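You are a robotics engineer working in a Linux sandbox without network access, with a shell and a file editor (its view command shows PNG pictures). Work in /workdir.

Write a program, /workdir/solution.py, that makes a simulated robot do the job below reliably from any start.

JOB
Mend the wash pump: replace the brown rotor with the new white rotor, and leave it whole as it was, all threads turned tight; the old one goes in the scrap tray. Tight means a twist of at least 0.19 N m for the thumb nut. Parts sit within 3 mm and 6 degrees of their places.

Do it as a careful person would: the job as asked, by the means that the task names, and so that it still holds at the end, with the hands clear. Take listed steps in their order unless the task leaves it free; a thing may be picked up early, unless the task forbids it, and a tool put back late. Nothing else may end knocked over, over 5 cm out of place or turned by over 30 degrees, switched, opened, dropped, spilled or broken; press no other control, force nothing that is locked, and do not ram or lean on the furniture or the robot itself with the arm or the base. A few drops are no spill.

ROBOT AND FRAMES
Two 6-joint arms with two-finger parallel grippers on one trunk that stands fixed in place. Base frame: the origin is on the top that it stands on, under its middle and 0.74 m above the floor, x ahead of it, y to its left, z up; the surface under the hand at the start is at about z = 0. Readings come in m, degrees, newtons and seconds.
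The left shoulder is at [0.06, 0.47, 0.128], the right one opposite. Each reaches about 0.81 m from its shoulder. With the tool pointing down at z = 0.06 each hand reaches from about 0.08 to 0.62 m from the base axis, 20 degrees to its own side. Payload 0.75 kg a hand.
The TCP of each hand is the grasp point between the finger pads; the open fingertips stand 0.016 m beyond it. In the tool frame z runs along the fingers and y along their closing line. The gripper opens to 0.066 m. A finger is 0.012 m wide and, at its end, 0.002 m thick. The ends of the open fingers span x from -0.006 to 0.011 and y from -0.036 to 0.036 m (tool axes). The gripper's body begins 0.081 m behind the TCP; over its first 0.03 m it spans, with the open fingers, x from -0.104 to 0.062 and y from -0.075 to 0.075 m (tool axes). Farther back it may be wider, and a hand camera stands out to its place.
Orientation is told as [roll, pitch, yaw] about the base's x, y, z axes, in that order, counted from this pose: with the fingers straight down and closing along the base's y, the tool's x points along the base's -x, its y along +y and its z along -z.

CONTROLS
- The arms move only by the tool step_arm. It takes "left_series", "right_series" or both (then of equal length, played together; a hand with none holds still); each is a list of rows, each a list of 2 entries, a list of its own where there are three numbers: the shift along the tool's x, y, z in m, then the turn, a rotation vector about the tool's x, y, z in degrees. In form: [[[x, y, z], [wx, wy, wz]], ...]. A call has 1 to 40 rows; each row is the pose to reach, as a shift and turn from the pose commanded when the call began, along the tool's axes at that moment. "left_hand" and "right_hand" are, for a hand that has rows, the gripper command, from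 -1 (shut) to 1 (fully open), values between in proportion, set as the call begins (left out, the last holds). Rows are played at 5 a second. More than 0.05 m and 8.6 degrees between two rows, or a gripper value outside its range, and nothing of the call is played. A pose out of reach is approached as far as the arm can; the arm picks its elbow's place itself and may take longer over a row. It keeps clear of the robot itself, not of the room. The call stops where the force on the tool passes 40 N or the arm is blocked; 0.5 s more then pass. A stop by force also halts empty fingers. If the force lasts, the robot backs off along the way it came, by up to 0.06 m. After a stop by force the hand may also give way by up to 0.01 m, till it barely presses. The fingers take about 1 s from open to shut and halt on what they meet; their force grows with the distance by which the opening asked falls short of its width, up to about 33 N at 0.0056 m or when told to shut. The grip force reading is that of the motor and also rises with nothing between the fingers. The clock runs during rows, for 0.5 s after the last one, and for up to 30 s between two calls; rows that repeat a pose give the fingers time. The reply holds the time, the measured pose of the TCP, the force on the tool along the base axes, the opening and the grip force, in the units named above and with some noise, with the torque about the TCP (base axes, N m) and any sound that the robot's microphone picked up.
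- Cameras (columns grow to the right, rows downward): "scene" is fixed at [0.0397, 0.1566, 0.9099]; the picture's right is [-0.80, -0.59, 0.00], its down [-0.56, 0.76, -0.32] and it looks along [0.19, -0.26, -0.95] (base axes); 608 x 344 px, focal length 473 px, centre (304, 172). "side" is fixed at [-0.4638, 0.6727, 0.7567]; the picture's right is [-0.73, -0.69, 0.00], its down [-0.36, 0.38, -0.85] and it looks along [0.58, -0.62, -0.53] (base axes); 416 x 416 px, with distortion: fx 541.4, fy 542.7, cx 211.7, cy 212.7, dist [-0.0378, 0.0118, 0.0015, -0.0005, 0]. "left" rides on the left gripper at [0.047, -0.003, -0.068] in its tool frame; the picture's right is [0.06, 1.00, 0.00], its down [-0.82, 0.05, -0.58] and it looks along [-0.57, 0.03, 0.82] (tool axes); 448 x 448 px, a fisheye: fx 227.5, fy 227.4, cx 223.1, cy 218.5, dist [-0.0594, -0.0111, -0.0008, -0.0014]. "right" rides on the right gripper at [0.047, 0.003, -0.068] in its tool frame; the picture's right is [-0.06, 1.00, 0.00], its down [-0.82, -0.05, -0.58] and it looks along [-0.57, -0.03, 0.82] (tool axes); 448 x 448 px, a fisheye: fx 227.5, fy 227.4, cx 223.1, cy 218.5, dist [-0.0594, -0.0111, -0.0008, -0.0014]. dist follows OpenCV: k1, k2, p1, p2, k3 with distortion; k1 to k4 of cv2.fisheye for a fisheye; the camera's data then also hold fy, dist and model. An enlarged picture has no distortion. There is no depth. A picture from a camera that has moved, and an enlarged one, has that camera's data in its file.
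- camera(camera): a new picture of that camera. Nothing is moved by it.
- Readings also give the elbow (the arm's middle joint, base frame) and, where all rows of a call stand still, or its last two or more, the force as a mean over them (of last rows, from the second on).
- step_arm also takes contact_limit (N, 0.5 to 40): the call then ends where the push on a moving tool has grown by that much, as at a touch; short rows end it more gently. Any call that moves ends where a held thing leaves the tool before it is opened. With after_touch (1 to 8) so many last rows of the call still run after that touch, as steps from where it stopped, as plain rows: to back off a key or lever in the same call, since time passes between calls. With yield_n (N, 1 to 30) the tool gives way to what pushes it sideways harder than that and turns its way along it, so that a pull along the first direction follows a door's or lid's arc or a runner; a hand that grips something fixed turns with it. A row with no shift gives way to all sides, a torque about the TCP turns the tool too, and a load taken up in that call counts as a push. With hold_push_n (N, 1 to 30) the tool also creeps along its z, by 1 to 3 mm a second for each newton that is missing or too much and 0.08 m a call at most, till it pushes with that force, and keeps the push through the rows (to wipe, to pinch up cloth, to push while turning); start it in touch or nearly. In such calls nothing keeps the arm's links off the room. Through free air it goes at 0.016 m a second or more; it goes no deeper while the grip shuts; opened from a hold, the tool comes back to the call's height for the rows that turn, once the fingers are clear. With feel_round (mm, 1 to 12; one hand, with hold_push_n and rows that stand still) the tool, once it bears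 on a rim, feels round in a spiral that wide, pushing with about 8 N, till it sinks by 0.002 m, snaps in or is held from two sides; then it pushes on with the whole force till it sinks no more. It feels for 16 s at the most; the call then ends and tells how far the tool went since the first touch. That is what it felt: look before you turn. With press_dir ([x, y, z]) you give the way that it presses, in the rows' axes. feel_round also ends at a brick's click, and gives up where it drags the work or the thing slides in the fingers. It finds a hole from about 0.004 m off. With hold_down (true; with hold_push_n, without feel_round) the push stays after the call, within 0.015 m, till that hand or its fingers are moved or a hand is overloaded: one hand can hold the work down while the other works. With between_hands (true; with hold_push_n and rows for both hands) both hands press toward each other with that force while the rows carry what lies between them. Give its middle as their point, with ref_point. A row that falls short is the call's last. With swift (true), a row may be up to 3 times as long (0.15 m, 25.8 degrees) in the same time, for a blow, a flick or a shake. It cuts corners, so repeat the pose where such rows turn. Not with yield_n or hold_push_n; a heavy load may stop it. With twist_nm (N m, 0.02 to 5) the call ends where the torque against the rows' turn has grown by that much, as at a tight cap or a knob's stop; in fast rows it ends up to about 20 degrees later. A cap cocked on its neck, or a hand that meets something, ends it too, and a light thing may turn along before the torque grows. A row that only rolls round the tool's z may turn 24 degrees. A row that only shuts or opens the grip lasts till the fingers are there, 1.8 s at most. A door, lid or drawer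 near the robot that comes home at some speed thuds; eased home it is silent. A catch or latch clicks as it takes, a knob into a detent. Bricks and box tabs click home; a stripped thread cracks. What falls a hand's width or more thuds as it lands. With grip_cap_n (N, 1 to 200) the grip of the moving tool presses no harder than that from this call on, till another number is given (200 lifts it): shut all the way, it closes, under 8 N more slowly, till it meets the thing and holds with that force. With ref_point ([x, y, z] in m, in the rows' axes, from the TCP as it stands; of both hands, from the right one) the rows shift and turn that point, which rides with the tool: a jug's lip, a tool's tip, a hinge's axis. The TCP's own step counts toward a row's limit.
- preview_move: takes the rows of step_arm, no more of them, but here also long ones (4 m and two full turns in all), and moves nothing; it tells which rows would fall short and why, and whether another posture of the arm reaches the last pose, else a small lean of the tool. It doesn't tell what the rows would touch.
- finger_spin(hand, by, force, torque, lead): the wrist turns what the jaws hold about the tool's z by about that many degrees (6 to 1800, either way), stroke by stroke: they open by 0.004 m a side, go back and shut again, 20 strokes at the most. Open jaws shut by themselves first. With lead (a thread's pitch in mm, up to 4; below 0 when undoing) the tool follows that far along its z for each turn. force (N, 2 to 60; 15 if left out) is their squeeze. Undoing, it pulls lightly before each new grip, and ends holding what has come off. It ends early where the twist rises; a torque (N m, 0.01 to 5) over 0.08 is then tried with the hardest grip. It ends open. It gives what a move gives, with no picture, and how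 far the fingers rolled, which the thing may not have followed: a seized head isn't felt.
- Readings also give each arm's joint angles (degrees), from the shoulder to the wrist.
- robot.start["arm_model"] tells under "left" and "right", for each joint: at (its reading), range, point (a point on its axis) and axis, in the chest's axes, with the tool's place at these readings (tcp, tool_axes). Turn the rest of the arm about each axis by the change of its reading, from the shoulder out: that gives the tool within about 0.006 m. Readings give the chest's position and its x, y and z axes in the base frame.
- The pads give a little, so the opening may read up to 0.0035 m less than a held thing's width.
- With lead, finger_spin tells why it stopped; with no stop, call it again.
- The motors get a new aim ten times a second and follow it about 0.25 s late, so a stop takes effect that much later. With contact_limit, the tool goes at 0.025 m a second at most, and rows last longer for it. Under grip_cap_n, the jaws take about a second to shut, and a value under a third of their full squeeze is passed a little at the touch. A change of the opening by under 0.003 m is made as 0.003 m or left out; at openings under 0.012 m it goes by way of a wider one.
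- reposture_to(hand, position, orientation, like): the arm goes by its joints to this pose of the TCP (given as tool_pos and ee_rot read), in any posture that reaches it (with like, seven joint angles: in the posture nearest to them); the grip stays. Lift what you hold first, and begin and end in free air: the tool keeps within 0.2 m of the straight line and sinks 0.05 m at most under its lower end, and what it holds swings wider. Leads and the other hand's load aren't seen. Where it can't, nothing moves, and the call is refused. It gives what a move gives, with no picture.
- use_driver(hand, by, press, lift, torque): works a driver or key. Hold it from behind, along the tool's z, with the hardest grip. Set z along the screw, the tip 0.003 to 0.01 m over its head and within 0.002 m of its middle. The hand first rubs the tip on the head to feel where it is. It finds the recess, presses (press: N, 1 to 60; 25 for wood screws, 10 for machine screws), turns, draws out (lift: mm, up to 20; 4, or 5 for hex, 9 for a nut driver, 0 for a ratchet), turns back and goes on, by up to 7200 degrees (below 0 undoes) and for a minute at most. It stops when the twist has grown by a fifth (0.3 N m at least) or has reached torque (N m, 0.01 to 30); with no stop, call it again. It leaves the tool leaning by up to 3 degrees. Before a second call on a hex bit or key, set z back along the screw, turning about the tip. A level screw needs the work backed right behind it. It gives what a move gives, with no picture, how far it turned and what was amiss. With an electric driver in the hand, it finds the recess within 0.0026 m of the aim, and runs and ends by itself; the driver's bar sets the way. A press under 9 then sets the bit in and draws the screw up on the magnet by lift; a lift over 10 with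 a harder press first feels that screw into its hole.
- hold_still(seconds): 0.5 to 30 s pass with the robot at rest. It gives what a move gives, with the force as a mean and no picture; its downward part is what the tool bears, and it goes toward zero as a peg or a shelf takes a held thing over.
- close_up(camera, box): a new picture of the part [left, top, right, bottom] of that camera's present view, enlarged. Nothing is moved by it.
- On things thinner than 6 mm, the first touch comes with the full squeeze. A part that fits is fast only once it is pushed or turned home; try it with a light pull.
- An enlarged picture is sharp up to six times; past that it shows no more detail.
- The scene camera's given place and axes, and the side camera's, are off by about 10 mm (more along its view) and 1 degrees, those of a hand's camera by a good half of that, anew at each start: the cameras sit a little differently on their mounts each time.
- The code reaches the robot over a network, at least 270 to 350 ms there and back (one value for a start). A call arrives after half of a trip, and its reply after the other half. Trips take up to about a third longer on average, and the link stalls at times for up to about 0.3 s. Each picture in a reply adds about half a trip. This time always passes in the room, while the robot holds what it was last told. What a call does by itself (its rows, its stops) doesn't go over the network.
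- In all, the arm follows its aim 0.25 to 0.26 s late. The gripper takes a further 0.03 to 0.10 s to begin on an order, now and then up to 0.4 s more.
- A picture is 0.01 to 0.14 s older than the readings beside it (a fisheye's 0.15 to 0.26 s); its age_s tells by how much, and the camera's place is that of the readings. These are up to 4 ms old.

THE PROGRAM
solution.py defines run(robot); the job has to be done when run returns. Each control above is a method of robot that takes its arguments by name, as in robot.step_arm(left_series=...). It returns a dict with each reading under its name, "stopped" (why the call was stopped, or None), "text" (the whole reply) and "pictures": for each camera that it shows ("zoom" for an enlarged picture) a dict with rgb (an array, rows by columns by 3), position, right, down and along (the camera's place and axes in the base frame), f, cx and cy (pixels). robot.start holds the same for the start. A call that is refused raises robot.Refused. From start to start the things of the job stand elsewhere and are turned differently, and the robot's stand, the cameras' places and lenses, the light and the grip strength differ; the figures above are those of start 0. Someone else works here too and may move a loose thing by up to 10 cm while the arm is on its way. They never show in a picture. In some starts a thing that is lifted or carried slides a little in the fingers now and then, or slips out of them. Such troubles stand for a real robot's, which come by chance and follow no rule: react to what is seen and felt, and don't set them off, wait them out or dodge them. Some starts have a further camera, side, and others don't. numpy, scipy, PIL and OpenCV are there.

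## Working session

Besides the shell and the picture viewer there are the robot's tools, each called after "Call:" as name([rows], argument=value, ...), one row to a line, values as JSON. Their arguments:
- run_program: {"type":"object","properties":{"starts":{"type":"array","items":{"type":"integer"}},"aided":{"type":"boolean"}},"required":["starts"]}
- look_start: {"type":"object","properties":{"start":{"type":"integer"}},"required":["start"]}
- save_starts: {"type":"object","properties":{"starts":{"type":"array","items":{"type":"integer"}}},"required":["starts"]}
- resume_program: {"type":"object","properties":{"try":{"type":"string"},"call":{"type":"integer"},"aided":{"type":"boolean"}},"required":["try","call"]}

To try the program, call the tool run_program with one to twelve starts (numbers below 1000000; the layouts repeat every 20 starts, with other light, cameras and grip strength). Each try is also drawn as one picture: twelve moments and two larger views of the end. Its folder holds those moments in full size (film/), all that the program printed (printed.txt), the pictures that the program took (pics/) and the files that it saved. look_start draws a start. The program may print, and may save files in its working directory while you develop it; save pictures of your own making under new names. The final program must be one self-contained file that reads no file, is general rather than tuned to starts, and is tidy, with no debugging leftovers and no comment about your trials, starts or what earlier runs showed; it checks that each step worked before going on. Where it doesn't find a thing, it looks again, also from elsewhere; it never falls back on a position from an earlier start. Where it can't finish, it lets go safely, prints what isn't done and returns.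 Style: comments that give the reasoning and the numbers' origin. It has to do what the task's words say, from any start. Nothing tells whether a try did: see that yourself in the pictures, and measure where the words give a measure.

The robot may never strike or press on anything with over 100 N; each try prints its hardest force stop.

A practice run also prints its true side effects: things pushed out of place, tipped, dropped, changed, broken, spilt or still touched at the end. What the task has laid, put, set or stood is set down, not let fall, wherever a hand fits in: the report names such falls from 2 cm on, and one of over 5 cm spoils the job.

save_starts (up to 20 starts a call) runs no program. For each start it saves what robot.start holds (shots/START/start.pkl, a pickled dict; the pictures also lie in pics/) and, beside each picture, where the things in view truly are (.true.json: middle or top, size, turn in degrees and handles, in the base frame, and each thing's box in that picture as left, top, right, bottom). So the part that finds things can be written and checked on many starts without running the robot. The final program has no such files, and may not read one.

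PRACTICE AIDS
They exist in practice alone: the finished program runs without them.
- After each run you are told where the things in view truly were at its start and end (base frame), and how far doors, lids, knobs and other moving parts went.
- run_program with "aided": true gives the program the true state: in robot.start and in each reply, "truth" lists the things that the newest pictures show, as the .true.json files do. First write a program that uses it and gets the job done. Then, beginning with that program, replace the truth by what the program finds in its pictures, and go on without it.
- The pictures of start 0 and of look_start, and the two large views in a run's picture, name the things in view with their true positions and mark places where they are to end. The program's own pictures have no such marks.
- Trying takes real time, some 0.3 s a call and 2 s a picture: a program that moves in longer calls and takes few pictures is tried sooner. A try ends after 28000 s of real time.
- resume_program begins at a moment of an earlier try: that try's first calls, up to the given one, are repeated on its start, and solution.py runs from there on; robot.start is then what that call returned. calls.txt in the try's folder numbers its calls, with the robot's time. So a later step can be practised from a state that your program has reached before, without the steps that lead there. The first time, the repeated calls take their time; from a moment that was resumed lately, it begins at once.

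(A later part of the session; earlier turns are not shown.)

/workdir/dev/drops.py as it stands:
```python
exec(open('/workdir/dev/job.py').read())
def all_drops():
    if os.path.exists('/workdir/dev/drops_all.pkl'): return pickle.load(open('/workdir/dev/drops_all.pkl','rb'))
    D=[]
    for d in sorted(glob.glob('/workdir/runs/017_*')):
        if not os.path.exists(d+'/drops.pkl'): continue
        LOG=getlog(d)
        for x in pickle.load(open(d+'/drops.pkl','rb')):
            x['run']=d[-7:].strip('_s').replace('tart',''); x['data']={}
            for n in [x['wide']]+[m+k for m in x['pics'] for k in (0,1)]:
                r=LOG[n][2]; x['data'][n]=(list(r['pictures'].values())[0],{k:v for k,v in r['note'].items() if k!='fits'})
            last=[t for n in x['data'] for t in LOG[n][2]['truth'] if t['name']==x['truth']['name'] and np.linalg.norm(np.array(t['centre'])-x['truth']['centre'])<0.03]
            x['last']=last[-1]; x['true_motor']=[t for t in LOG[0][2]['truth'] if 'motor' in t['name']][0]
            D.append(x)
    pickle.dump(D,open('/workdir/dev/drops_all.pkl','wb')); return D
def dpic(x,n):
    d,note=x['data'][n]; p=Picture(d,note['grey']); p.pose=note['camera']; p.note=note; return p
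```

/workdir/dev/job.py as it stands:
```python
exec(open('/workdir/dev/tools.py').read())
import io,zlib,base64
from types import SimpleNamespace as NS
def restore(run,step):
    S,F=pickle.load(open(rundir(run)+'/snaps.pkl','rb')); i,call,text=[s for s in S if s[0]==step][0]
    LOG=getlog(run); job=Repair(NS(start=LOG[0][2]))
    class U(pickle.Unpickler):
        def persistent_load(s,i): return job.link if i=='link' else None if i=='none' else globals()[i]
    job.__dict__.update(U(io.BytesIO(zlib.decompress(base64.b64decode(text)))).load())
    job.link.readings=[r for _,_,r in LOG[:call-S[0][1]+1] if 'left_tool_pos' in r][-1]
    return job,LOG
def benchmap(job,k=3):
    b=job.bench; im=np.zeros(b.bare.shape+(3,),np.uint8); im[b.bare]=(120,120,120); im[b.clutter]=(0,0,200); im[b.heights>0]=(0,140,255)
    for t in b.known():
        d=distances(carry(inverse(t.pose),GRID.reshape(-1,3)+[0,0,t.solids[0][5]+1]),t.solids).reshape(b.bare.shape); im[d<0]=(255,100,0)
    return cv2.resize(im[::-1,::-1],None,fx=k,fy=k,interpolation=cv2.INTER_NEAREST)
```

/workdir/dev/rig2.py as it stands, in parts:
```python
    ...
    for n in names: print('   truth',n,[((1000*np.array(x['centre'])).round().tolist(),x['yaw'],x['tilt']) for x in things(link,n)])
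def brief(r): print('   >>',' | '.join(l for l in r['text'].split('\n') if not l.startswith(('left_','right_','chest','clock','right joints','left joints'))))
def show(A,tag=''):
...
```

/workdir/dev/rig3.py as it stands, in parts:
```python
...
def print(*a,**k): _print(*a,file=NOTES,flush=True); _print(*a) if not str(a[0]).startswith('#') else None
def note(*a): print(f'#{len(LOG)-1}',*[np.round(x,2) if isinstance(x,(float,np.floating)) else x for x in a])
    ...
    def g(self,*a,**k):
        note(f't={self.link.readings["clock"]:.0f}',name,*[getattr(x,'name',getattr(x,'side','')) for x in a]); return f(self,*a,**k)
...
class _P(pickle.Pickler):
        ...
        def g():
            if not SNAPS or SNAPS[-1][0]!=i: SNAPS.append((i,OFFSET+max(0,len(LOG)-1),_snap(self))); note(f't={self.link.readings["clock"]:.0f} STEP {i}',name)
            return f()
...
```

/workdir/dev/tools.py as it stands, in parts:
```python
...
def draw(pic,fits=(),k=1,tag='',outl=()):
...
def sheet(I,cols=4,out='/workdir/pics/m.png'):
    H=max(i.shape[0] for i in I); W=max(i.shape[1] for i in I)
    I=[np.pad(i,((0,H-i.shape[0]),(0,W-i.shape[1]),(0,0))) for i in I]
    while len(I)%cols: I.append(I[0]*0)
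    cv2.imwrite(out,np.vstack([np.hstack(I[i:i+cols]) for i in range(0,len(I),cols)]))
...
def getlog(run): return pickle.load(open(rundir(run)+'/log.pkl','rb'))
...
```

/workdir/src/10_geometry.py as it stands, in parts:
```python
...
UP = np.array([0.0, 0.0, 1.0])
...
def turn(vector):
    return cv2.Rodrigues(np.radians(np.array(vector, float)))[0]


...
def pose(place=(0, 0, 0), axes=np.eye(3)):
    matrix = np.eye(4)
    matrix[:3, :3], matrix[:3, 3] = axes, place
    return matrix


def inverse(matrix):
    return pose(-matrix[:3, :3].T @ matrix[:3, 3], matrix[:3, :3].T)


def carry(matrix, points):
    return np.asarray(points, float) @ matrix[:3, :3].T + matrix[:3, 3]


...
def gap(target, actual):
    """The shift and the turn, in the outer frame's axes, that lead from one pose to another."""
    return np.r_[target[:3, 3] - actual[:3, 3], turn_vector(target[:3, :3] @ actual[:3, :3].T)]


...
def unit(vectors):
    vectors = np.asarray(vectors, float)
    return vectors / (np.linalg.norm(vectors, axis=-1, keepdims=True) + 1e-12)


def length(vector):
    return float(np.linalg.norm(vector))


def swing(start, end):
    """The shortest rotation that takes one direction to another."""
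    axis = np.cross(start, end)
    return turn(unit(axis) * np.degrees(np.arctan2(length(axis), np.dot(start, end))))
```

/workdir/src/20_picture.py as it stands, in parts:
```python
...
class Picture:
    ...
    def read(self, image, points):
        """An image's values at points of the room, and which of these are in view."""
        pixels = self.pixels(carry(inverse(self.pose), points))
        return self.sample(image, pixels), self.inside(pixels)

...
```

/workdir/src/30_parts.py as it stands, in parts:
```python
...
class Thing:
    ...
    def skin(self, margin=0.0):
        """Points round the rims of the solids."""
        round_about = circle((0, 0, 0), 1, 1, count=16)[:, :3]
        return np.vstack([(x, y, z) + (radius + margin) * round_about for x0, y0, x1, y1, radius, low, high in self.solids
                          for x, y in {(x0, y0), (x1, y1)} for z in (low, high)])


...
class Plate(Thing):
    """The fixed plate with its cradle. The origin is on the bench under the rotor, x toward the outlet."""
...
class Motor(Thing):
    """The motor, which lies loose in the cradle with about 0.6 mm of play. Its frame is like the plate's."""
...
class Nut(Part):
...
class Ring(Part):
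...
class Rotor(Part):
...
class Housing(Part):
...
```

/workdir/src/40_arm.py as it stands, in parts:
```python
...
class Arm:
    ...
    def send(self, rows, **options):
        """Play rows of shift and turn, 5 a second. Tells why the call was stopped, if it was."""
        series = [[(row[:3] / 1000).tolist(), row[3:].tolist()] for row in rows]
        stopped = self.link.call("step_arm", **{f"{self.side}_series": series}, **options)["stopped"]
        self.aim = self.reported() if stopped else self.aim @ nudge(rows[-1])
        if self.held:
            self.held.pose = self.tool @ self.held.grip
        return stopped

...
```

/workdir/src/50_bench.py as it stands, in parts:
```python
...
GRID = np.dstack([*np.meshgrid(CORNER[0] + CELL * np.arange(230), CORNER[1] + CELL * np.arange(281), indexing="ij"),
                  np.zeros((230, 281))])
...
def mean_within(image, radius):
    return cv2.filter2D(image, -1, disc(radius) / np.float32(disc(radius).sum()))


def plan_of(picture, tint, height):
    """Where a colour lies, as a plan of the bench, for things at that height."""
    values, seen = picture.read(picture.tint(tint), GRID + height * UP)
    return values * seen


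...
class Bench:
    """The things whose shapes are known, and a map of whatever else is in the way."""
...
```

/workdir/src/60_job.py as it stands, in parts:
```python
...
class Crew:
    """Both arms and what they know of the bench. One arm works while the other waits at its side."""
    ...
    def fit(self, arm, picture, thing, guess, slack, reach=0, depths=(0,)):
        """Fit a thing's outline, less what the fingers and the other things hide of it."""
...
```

```bash
cd /workdir && python - <<'E'
exec(open('/workdir/dev/job.py').read())
LOG=getlog('/workdir/runs/017_start0')
for n in (153,154,157,158,159,160):
    print(n,[l for l in LOG[n][2]['text'].split('\n') if not l.startswith(('right','chest','left_t','left_c','left_w','left_g','left_el'))])
import collections
c=collections.Counter()
for d in sorted(glob.glob('/workdir/runs/01[6-7]_*')):
    for n,(name,k,r) in enumerate(getlog(d)):
        for l in r['text'].split('\n'):
            if not l.startswith(('right_','chest','left_','clock','heard','left joints','right joints')) and name=='step_arm':
                import re; c[re.sub(r'[-\d.]+','#',l)[:200]]+=1
                if 'twist' not in l and 'torque' not in l: print(d[-11:],n,l[:230])
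print(c)
E
```

```text
153 ['clock: 405.9', 'left_ee_rot: [-2.8, -22.9, 85.5]', 'left_joint angles: [100.0, -10.9, 0.0, 128.6, -0.6, 85.2, -174.9]', 'left hand out of reach, approached as far as the arm can: row 13 (row 13: joint 6 at its end (1 is at the shoulder); short by 0.003 m and 9.0 degrees)', "left joints allow a turn about the tool's z of: [0.0, -350.0]"]
154 ['clock: 407.2', 'left_ee_rot: [-2.7, -22.2, 85.4]', 'left_joint angles: [100.0, -9.7, 0.0, 130.1, -0.6, 82.0, -174.9]', "left joints allow a turn about the tool's z of: [0.0, -350.0]"]
157 ['clock: 413.8', 'left_ee_rot: [-4.3, 26.5, -130.3]', 'left_joint angles: [98.4, -23.3, 0.0, 128.1, -10.0, 100.2, -30.5]', "left joints allow a turn about the tool's z of: [140.0, -200.0]"]
158 ['clock: 418.6', 'left_ee_rot: [16.0, -27.9, 13.3]', 'left_joint angles: [95.7, -33.4, 0.0, 120.9, -21.9, 116.3, 107.3]', "left joints allow a turn about the tool's z of: [280.0, -60.0]"]
159 ['clock: 423.3', 'left_ee_rot: [14.0, 10.1, -67.3]', 'left_joint angles: [105.8, 18.3, 0.0, 70.5, -5.0, 107.7, 36.4]', "left hand out of reach, approached as far as the arm can: row 19 (row 19: the arm would meet the robot's body; short by 0.004 m and 1.0 degrees)", "left joints allow a turn about the tool's z of: [0.0, 0.0]"]
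160 ['clock: 424.4', 'left_ee_rot: [14.2, 10.3, -67.3]', 'left_joint angles: [105.8, 18.4, 0.0, 70.4, -5.0, 107.9, 36.4]', "left hand out of reach, approached as far as the arm can: row 1 (row 1: the arm would meet the robot's body; short by 0.024 m and 8.0 degrees)", "left joints allow a turn about the tool's z of: [0.0, 0.0]", 'the left wrist leant on something, up to 5 N']
016_start12 172 stopped in row 5 (left hand): the held thing left the tool; the commanded pose is now the measured one
/016_start5 384 stopped in row 8 (left hand): the held thing left the tool; the commanded pose is now the measured one
/016_start7 187 stopped in row 11 (left hand): the held thing left the tool; the commanded pose is now the measured one
/016_start7 220 stops so far: 1, the hardest at 52 N
/016_start7 220 stopped in row 5 (left hand): the force on the tool passed its limit at 52 N (the readings are from after the stop); the commanded pose is now the measured one
/016_start7 221 stops so far: 1, the hardest at 52 N
/016_start7 223 stops so far: 1, the hardest at 52 N
/016_start7 226 stops so far: 1, the hardest at 52 N
/016_start7 228 stops so far: 1, the hardest at 52 N
/016_start7 230 stops so far: 1, the hardest at 52 N
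/016_start7 231 stops so far: 1, the hardest at 52 N
/016_start7 233 stops so far: 1, the hardest at 52 N
/016_start7 234 stops so far: 1, the hardest at 52 N
/016_start7 237 stops so far: 1, the hardest at 52 N
/016_start7 238 stops so far: 1, the hardest at 52 N
/016_start7 240 stops so far: 1, the hardest at 52 N
/016_start7 243 stops so far: 1, the hardest at 52 N
/016_start7 244 stops so far: 1, the hardest at 52 N
/016_start7 246 stops so far: 1, the hardest at 52 N
/016_start7 248 stops so far: 1, the hardest at 52 N
/016_start7 251 stops so far: 2, the hardest at 54 N
/016_start7 251 stopped in row 5 (left hand): the force on the tool passed its limit at 54 N (the readings are from after the stop); the commanded pose is now the measured one
/016_start7 252 stops so far: 2, the hardest at 54 N
/016_start7 254 stops so far: 2, the hardest at 54 N
/016_start7 257 stops so far: 2, the hardest at 54 N
/016_start7 259 stops so far: 2, the hardest at 54 N
/016_start7 261 stops so far: 2, the hardest at 54 N
/016_start7 262 stops so far: 2, the hardest at 54 N
/016_start7 264 stops so far: 2, the hardest at 54 N
/016_start7 265 stops so far: 2, the hardest at 54 N
/016_start7 268 stops so far: 2, the hardest at 54 N
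/016_start7 269 stops so far: 2, the hardest at 54 N
/016_start7 271 stops so far: 2, the hardest at 54 N
/016_start7 274 stops so far: 2, the hardest at 54 N
/016_start7 275 stops so far: 2, the hardest at 54 N
/016_start7 277 stops so far: 2, the hardest at 54 N
/016_start7 279 stops so far: 2, the hardest at 54 N
/016_start7 282 stops so far: 3, the hardest at 54 N
/016_start7 282 stopped in row 5 (left hand): the force on the tool passed its limit at 46 N (the readings are from after the stop); the commanded pose is now the measured one
/016_start7 283 stops so far: 3, the hardest at 54 N
/016_start7 285 stops so far: 3, the hardest at 54 N
/016_start7 288 stops so far: 3, the hardest at 54 N
/016_start7 290 stops so far: 3, the hardest at 54 N
/016_start7 292 stops so far: 3, the hardest at 54 N
/016_start7 293 stops so far: 3, the hardest at 54 N
/016_start7 295 stops so far: 3, the hardest at 54 N
/016_start7 296 stops so far: 3, the hardest at 54 N
/016_start7 299 stops so far: 3, the hardest at 54 N
/016_start7 300 stops so far: 3, the hardest at 54 N
/016_start7 302 stops so far: 3, the hardest at 54 N
/016_start7 305 stops so far: 3, the hardest at 54 N
/016_start7 306 stops so far: 3, the hardest at 54 N
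/016_start7 308 stops so far: 3, the hardest at 54 N
/016_start7 310 stops so far: 3, the hardest at 54 N
/016_start7 313 stops so far: 3, the hardest at 54 N
/016_start7 318 stops so far: 3, the hardest at 54 N
/016_start7 319 stops so far: 3, the hardest at 54 N
/016_start7 321 stops so far: 3, the hardest at 54 N
/016_start7 323 stops so far: 3, the hardest at 54 N
/016_start7 324 stops so far: 3, the hardest at 54 N
/016_start7 326 stops so far: 3, the hardest at 54 N
/016_start7 327 stops so far: 3, the hardest at 54 N
/016_start7 328 stops so far: 3, the hardest at 54 N
/016_start7 330 stops so far: 3, the hardest at 54 N
/016_start7 332 stops so far: 3, the hardest at 54 N
/016_start7 333 stops so far: 3, the hardest at 54 N
/016_start7 336 stops so far: 3, the hardest at 54 N
/016_start7 338 stops so far: 3, the hardest at 54 N
/016_start7 339 stops so far: 3, the hardest at 54 N
/016_start7 341 stops so far: 3, the hardest at 54 N
/016_start7 342 stops so far: 3, the hardest at 54 N
/016_start7 344 stops so far: 3, the hardest at 54 N
/016_start7 345 stops so far: 3, the hardest at 54 N
/016_start7 346 stops so far: 3, the hardest at 54 N
/016_start7 348 stops so far: 3, the hardest at 54 N
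/016_start7 350 stops so far: 3, the hardest at 54 N
/016_start7 351 stops so far: 3, the hardest at 54 N
/016_start7 354 stops so far: 3, the hardest at 54 N
/016_start7 356 stops so far: 3, the hardest at 54 N
/016_start7 357 stops so far: 3, the hardest at 54 N
/016_start7 359 stops so far: 3, the hardest at 54 N
/016_start7 360 stops so far: 3, the hardest at 54 N
/016_start7 362 stops so far: 3, the hardest at 54 N
/016_start7 363 stops so far: 3, the hardest at 54 N
/016_start7 364 stops so far: 3, the hardest at 54 N
/016_start7 366 stops so far: 3, the hardest at 54 N
/016_start7 368 stops so far: 3, the hardest at 54 N
/016_start7 369 stops so far: 3, the hardest at 54 N
/017_start0 148 left hand out of reach, approached as far as the arm can: row 8 (row 8: the arm would meet the robot's body; short by 0.001 m and 6.0 degrees)
/017_start0 149 left hand out of reach, approached as far as the arm can: row 1 (row 1: the arm would meet the robot's body; short by 0.016 m and 0.0 degrees)
/017_start0 153 left hand out of reach, approached as far as the arm can: row 13 (row 13: joint 6 at its end (1 is at the shoulder); short by 0.003 m and 9.0 degrees)
/017_start0 159 left hand out of reach, approached as far as the arm can: row 19 (row 19: the arm would meet the robot's body; short by 0.004 m and 1.0 degrees)
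/017_start0 160 left hand out of reach, approached as far as the arm can: row 1 (row 1: the arm would meet the robot's body; short by 0.024 m and 8.0 degrees)
/017_start0 160 the left wrist leant on something, up to 5 N
/017_start0 164 the left wrist leant on something, up to 13 N
/017_start0 165 the left wrist leant on something, up to 13 N
/017_start0 166 the left wrist leant on something, up to 15 N
017_start15 334 right hand out of reach, approached as far as the arm can: row 2 (row 2: joint 3 at its end (1 is at the shoulder); short by 0.017 m and 0.0 degrees)
017_start15 336 right hand out of reach, approached as far as the arm can: row 1 (row 1: the arm is stretched; short by 0.02 m and 0.0 degrees)
017_start15 339 right hand out of reach, approached as far as the arm can: row 5 (row 5: the arm is stretched; short by 0.015 m and 1.0 degrees)
017_start15 340 right hand out of reach, approached as far as the arm can: row 3 (row 3: the arm is stretched; short by 0.013 m and 2.0 degrees)
017_start15 342 right hand out of reach, approached as far as the arm can: row 1 (row 1: the arm is stretched; short by 0.012 m and 2.0 degrees)
017_start15 347 right hand out of reach, approached as far as the arm can: row 5 (row 5: the arm is stretched; short by 0.026 m and 2.0 degrees)
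017_start15 350 right hand out of reach, approached as far as the arm can: row 4 (row 4: the arm is stretched; short by 0.013 m and 0.0 degrees)
017_start15 357 right hand out of reach, approached as far as the arm can: row 6 (row 6: the arm is stretched; short by 0.026 m and 2.0 degrees)
017_start15 358 right hand out of reach, approached as far as the arm can: row 2 (row 2: the arm is stretched; short by 0.011 m and 2.0 degrees)
017_start15 360 right hand out of reach, approached as far as the arm can: row 5 (row 5: the arm is stretched; short by 0.012 m and 2.0 degrees)
017_start15 365 right hand out of reach, approached as far as the arm can: row 9 (row 9: the arm is stretched; short by 0.025 m and 3.0 degrees)
017_start15 366 right hand out of reach, approached as far as the arm can: row 1 (row 1: the arm is stretched; short by 0.024 m and 3.0 degrees)
017_start15 369 right hand out of reach, approached as far as the arm can: row 4 (row 4: the arm is stretched; short by 0.018 m and 3.0 degrees)
017_start15 372 right hand out of reach, approached as far as the arm can: row 1 (row 1: the arm is stretched; short by 0.023 m and 4.0 degrees)
017_start15 380 right hand out of reach, approached as far as the arm can: row 1 (row 1: the arm is stretched; short by 0.015 m and 7.0 degrees)
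017_start15 382 right hand out of reach, approached as far as the arm can: row 7 (row 7: the arm is stretched; short by 0.009 m and 3.0 degrees)
017_start15 384 right hand out of reach, approached as far as the arm can: row 18 (row 18: joint 5 at its end (1 is at the shoulder); short by 0.008 m and 1.0 degrees)
017_start15 385 right hand out of reach, approached as far as the arm can: row 1 (row 1: joint 5 at its end (1 is at the shoulder); short by 0.02 m and 2.0 degrees)
017_start15 387 right hand out of reach, approached as far as the arm can: row 8 (row 8: joint 5 at its end (1 is at the shoulder); short by 0.025 m and 4.0 degrees)
017_start15 390 right hand out of reach, approached as far as the arm can: row 19 (row 19: joint 6 at its end (1 is at the shoulder); short by 0.026 m and 2.0 degrees)
017_start15 391 right hand out of reach, approached as far as the arm can: row 1 (row 1: joint 6 at its end (1 is at the shoulder); short by 0.02 m and 2.0 degrees)
/017_start3 75 stopped in row 5 (left hand): the held thing left the tool; the commanded pose is now the measured one
Counter({'stops so far: #, the hardest at # N': 82, 'stopped in row # (left hand): the torque grew by the amount asked; the commanded pose is now the measured one': 43, 'right hand out of reach, approached as far as the arm can: row # (row #: the arm is stretched; short by # m and # degrees)': 15, 'right hand out of reach, approached as far as the arm can: row # (row #: joint # at its end (# is at the shoulder); short by # m and # degrees)': 6, 'stopped in row # (left hand): the held thing left the tool; the commanded pose is now the measured one': 4, "left hand out of reach, approached as far as the arm can: row # (row #: the arm would meet the robot's body; short by # m and # degrees)": 4, 'the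 left wrist leant on something, up to # N': 4, 'stopped in row # (left hand): the force on the tool passed its limit at # N (the readings are from after the stop); the commanded pose is now the measured one': 3, 'left hand out of reach, approached as far as the arm can: row # (row #: joint # at its end (# is at the shoulder); short by # m and # degrees)': 1})
```

```bash
cd /workdir && cat > dev/t11.py <<'E'
exec(open('/workdir/dev/drops.py').read())
import time, itertools
from multiprocessing import Pool
cv2.setNumThreads(1)
D=all_drops()
def crew_for(x):
    c=Crew.__new__(Crew); c.plate,c.motor=Plate('plate',x['plate']),Motor('motor',x['motor'])
    parts={p.name:p for p in [Nut("first thumb nut"), Nut("second thumb nut"),Housing("housing"), Ring("diffuser ring"),Rotor("brown rotor", "tan"), Rotor("white rotor", "white")]}
    for n,p in parts.items(): p.pose=x['others'][n]
    part=parts[x['name']]; part.pose=None
    c.bench=Bench([c.plate,c.motor]+[p for p in parts.values() if p.pose is not None and p.pose[2,3]>30]); return c,part
def arm_of(p): return NS(mount=lambda:p.note['mount'],width=p.note['width'],held=None,tool=p.pose@inverse(p.note['mount']))
def spot(pic,part,near,z):
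    plan=plan_of(pic,part.tint,z); s=mean_within(plan,part.solids[0][4])*(np.linalg.norm(GRID[...,:2]-near[:2],axis=-1)<40)
    s=cv2.GaussianBlur(s,(0,0),1.0); return GRID.reshape(-1,3)[np.argmax(s)]+z*UP
def attitudes(part):
    if isinstance(part,Housing):
        ups=unit(np.array([u for u in itertools.product((-1,0,1),repeat=3) if any(u)],float))
        return [turn([0,0,y])@(swing(u,UP) if u[2]>-0.99 else turn([180,0,0])) for u in ups for y in range(0,360,24)]
    return [np.eye(3),turn([180,0,0])]+[turn([0,0,y])@turn([t,0,0]) for t in (40,80,115,145) for y in range(0,360,30)]
def one(i):
    x=D[i]; c,part=crew_for(x); t=time.process_time()
    true=1000*np.array(x['last']['centre'])+(x['plate'][:3,3]-(1000*np.array(x['true_motor']['centre'])+(14,0,0)))*(1,1,0)
    m=x['pics'][0]; w,z=dpic(x,m),dpic(x,m+1); heart=np.array([0,0,{Nut:8,Ring:12.5,Rotor:38,Housing:20}[type(part)]])
    s=spot(w,part,true,0.6*part.height); eye=w.pose[:3,3]; fits=[]
    for A in attitudes(part):
        h=-((part.skin()-heart)@A.T)[:,2].min(); P=eye+(s-eye)*(h-eye[2])/(s[2]-eye[2])
        fits.append(c.fit(arm_of(z),z,part,pose(P-A@heart,A),[8,8,8,15,15,15 if isinstance(part,Housing) else 0.1],50))
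    worth=lambda f:f.count*(2-1/max(f.share,0.01))
    fits.sort(key=lambda f:-worth(f)); top=[]
    for f in fits:
        if all(np.degrees(np.arccos(np.clip(f.pose[:3,2]@g.pose[:3,2],-1,1)))>15 or isinstance(part,Housing) and length(gap(f.pose,g.pose)[3:])>15 for g in top): top.append(f)
        if len(top)==4: break
    z2=dpic(x,x['pics'][1]+1); sec=[c.fit(arm_of(z2),z2,part,f.pose,[3,3,3,4,4,4 if isinstance(part,Housing) else 0.1],30) for f in top]
    tl=lambda f:np.degrees(np.arccos(np.clip(f.pose[2,2],-1,1)))
    out=f"{i:2d} {x['name'][:14]:14s} t{x['last']['tilt']:3d} {time.process_time()-t:4.1f}s "+' | '.join(f"t{tl(f):3.0f} {f.share:.2f} {worth(f):3.0f}; t{tl(g):3.0f} {g.share:.2f} {worth(g):3.0f}" for f,g in zip(top[:3],sec))+f"  d{carry(sec[0].pose,(0,0,part.height/2))-true}"
    return out,[draw(z,top[:1],k=220/z.size[0],tag=i),draw(z2,sec[:1],k=220/z2.size[0])]
if __name__=='__main__':
    ids=[int(a) for a in sys.argv[1:]] or range(len(D))
    R=Pool(8).map(one,ids,1)
    for o,_ in R: print(o)
    sheet([im for _,I in R for im in I],8)
E
nproc; OMP_NUM_THREADS=1 OPENBLAS_NUM_THREADS=1 python dev/t11.py
```

```text
2
Still running in the background as job /tmp/bash_jobs.1000/c7e1986d9cde (pid 4558).
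```

```bash
cat /tmp/bash_jobs.1000/c7e1986d9cde/stdout; cat /tmp/bash_jobs.1000/c7e1986d9cde/stderr | tail
```

```text
2
 0 first thumb nu t  0  8.4s t  8 0.95  82; t  2 0.84  62 | t177 0.56  15; t170 0.45 -13 | t 41 0.47  -6; t 42 0.59  16  d[-1.15  1.75 -1.06]
 1 second thumb n t112  9.0s t113 0.66  40; t111 0.70  53 | t147 0.50  -1; t153 0.44 -17 | t109 0.49  -2; t106 0.42 -20  d[-0.29 -0.82  0.14]
 2 first thumb nu t 90  9.1s t 88 0.75  52; t 92 0.50   0 | t100 0.61  29; t 94 0.75  64 | t 20 0.49  -2; t 15 0.32 -34  d[12.66  1.01 -5.42]
 3 second thumb n t180  8.2s t178 0.92 113; t178 0.82  85 | t 13 0.80  56; t 10 0.73  42 | t  5 0.79  54; t  3 0.80  56  d[ 5.54  1.51 -0.53]
 4 housing        t  0 107.8s t  1 0.66  80; t  1 0.79 145 | t180 0.57  35; t178 0.71 104 | t  0 0.54  19; t  0 0.70 106  d[ 4.81 19.38  0.21]
 5 diffuser ring  t180  8.8s t180 0.97 145; t179 0.99 151 | t  0 0.79  79; t  0 0.80  81 | t161 0.58  19; t173 0.68  55  d[  6.9  -11.3   -3.07]
 6 first thumb nu t  0  8.6s t  7 0.86  66; t  1 0.90  74 | t172 0.62  29; t170 0.54  11 | t 26 0.51   2; t 11 0.70  36  d[ 0.92  1.34 -0.8 ]
 7 second thumb n t 90  9.0s t 91 0.50   0; t 93 0.60  18 | t143 0.48  -5; t141 0.47  -9 | t116 0.46 -10; t118 0.42 -21  d[ 0.89  0.81 -0.89]
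 8 housing        t122 105.0s t121 0.90 185; t121 0.89 177 | t121 0.83 171; t121 0.81 156 | t121 0.50  -2; t113 0.47 -10  d[  9.73  -3.05 -13.05]
 9 diffuser ring  t  0  9.7s t  0 0.99 133; t  0 0.99 135 | t180 0.69  60; t180 0.71  64 | t 22 0.77  56; t  5 0.72  61  d[ 0.08  1.39 -0.72]
10 first thumb nu t180 10.4s t179 0.87  99; t178 0.78  75 | t 16 0.79  54; t  9 0.73  42 | t 13 0.71  38; t  8 0.76  48  d[ 3.38  0.39 -0.9 ]
11 second thumb n t 90 10.0s t 89 0.91 102; t 89 0.88  94 | t156 0.60  27; t156 0.49  -3 | t113 0.60  24; t113 0.44 -15  d[ 9.65  1.   -1.96]
12 housing        t  0 98.6s t  2 0.61  33; t  1 0.61  34 | t  7 0.54  11; t  4 0.47  -8 | t 17 0.51   4; t 13 0.45 -15  d[ -6.98 -76.8    0.51]
13 diffuser ring  t  0  9.4s t  0 1.00 137; t  0 0.98 131 | t 20 0.52   5; t  0 0.98 131 | t 23 0.50  -1; t  6 0.54  12  d[ 5.58 -0.16 -0.75]
14 first thumb nu t180 10.1s t177 0.93 115; t177 0.75  67 | t 14 0.78  52; t  8 0.65  28 | t  4 0.70  36; t  6 0.84  62  d[ 6.01  2.14 -0.87]
15 second thumb n t  0  9.5s t  5 0.88  70; t  1 0.96  84 | t174 0.62  29; t171 0.65  39 | t 33 0.51   2; t 31 0.40 -18  d[ 5.73 -1.63  0.11]
16 housing        t  0 101.4s t  1 0.71 108; t  0 0.77 130 | t  0 0.63  66; t  0 0.70 102 | t176 0.49  -4; t180 0.67  83  d[-5.72  8.98  0.22]
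17 diffuser ring  t180  9.7s t179 0.97 113; t179 0.97 146 | t 15 0.73  49; t  0 0.77  75 | t159 0.62  38; t172 0.48  -6  d[ 0.78  4.21 -1.75]
18 first thumb nu t  0  9.9s t  1 0.99  90; t  1 0.97  86 | t 17 0.82  58; t  6 0.85  64 | t175 0.67  45; t174 0.66  43  d[-0.57  0.64  0.72]
19 second thumb n t  0  9.5s t  1 0.99  90; t  1 0.97  86 | t 18 0.85  62; t  6 0.73  42 | t173 0.66  43; t172 0.68  47  d[-0.04  0.6   0.63]
20 housing        t  0 97.0s t  1 0.80 153; t  0 0.70 101 | t179 0.75 120; t179 0.69  94 | t  1 0.71 101; t  1 0.66  84  d[-3.14 16.71 -0.76]
21 diffuser ring  t  0  9.3s t  0 1.00 137; t  0 0.93 118 | t180 0.71  64; t180 0.66  48 | t 23 0.72  47; t  0 0.96 124  d[-0.94  0.21 -1.03]
22 first thumb nu t180 10.0s t178 0.89 103; t178 0.88 101 | t165 0.75  67; t177 0.78  75 | t 16 0.80  56; t  8 0.74  44  d[ 0.66  0.24 -0.6 ]
23 second thumb n t 90 10.1s t 88 0.78  52; t 90 0.75  30 | t126 0.65  36; t124 0.47  -9 | t 93 0.57  18; t 90 0.64  28  d[ 1.37  0.88 -1.81]
24 housing        t  0 91.4s t  1 0.78 139; t  0 0.92 196 | t180 0.76 117; t180 0.80 139 | t  1 0.72 115; t  0 0.86 162  d[-8.62 14.61 -0.64]
25 diffuser ring  t180  9.3s t179 0.96 141; t179 0.97 145 | t  1 0.77  75; t  0 0.77  73 | t156 0.66  40; t162 0.32 -56  d[ 0.13  0.57 -0.13]
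26 first thumb nu t180  9.8s t169 0.80  81; t177 0.83  87 | t 11 0.65  28; t  7 0.75  46 | t 45 0.59  16; t 39 0.33 -32  d[ 1.61 -0.78 -1.48]
27 second thumb n t  0  9.0s t  1 0.88  70; t  1 0.99  90 | t174 0.58  21; t171 0.65  39 | t 39 0.50   0; t 41 0.48  -4  d[ 2.22  0.32 -0.99]
28 housing        t  0 88.4s t  2 0.60  50; t  0 0.63  62 | t178 0.59  44; t179 0.54  20 | t  2 0.58  36; t  0 0.56  28  d[-8.28 12.4  -0.95]
29 first thumb nu t  0  7.5s t  0 0.96  84; t  1 0.97  86 | t 16 0.83  60; t  4 0.90  74 | t175 0.65  39; t171 0.66  43  d[-0.17 -0.27  0.72]
30 second thumb n t  0  5.8s t  1 0.96  84; t  1 0.96  84 | t 16 0.78  52; t  5 0.79  54 | t175 0.67  45; t171 0.66  43  d[-0.51  0.22  0.27]
31 housing        t 90 82.6s t 90 0.83 160; t 90 0.74 134 | t 90 0.74 125; t 90 0.71 121 | t 90 0.58  36; t 91 0.53  17  d[  3.1    5.54 -15.65]
32 diffuser ring  t  0  6.0s t  0 0.99 135; t  0 1.00 136 | t180 0.70  61; t180 0.71  64 | t 20 0.51   3; t  0 0.99 135  d[-0.35 -0.09 -0.83]
33 white rotor    t 76  5.7s t 76 0.92 121; t 76 0.71  60 | t103 0.38 -30; t104 0.53   8 | t121 0.37 -33; t113 0.38 -30  d[-0.33  0.18  0.37]
34 first thumb nu t180  6.1s t179 0.89 103; t179 0.80  81 | t166 0.76  69; t177 0.77  71 | t  1 0.73  42; t  1 0.64  26  d[ 0.91  0.88 -0.21]
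35 second thumb n t 90  5.7s t 90 0.89  65; t 90 0.89  63 | t151 0.57  16; t153 0.49  -3 | t140 0.53   8; t135 0.49  -2  d[-1.3  -0.17  1.03]
36 housing        t  0 83.3s t174 0.52   9; t177 0.58  38 | t  5 0.45 -25; t  1 0.61  52 | t  6 0.41 -45; t  1 0.54  20  d[-10.46  10.19 -24.32]
37 diffuser ring  t 90  5.9s t 92 0.77  84; t 90 0.76  63 | t 89 0.74  65; t 90 0.83  90 | t 64 0.36 -37; t 67 0.26 -57  d[0.07 0.23 0.06]
38 first thumb nu t  0  6.0s t  8 0.79  54; t  1 0.95  82 | t174 0.52   5; t171 0.67  45 | t 33 0.51   2; t 31 0.38 -22  d[ 2.15  0.98 -0.28]
39 second thumb n t180  5.6s t177 0.91 109; t178 0.86  97 | t 10 0.80  56; t 12 0.66  30 | t143 0.54  11; t141 0.58  21  d[2.7  0.04 0.65]
40 housing        t 90 84.0s t 90 0.75 131; t 90 0.88 148 | t 90 0.65  90; t 90 0.80 124 | t 93 0.48  -8; t 91 0.44 -21  d[ -1.95   6.41 -15.7 ]
41 diffuser ring  t  0  5.5s t  1 1.00 105; t  0 1.00 136 | t179 0.64  33; t180 0.71  64 | t162 0.64  33; t172 0.56  19  d[ 1.43  1.66 -0.33]
42 brown rotor    t 76  5.3s t 76 0.65  44; t 76 0.81  89 | t141 0.35 -40; t142 0.14 -95 | t121 0.34 -41; t123 0.18 -84  d[-2.24 -0.55 -2.61]
43 white rotor    t 76  5.2s t 77 0.82  70; t 76 0.52   4 | t111 0.45 -10; t111 0.39 -26 | t106 0.35 -40; t 98 0.24 -69  d[ 2.44 -0.62 -0.84]
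```

```bash
cd /workdir && python - <<'E'
import cv2,numpy as np
im=cv2.imread('pics/m.png'); print(im.shape)
t=lambda i: im[(i//4)*220:(i//4+1)*220,(i%4)*440:(i%4+1)*440]
ids=[2,7,23,35,1,4,12,16,20,28,36,8,31,40,42,43]
out=np.vstack([np.hstack([t(i) for i in ids[k:k+4]]) for k in range(0,16,4)]); cv2.imwrite('pics/m2.png',out)
E
```

```text
(2420, 1760, 3)
```

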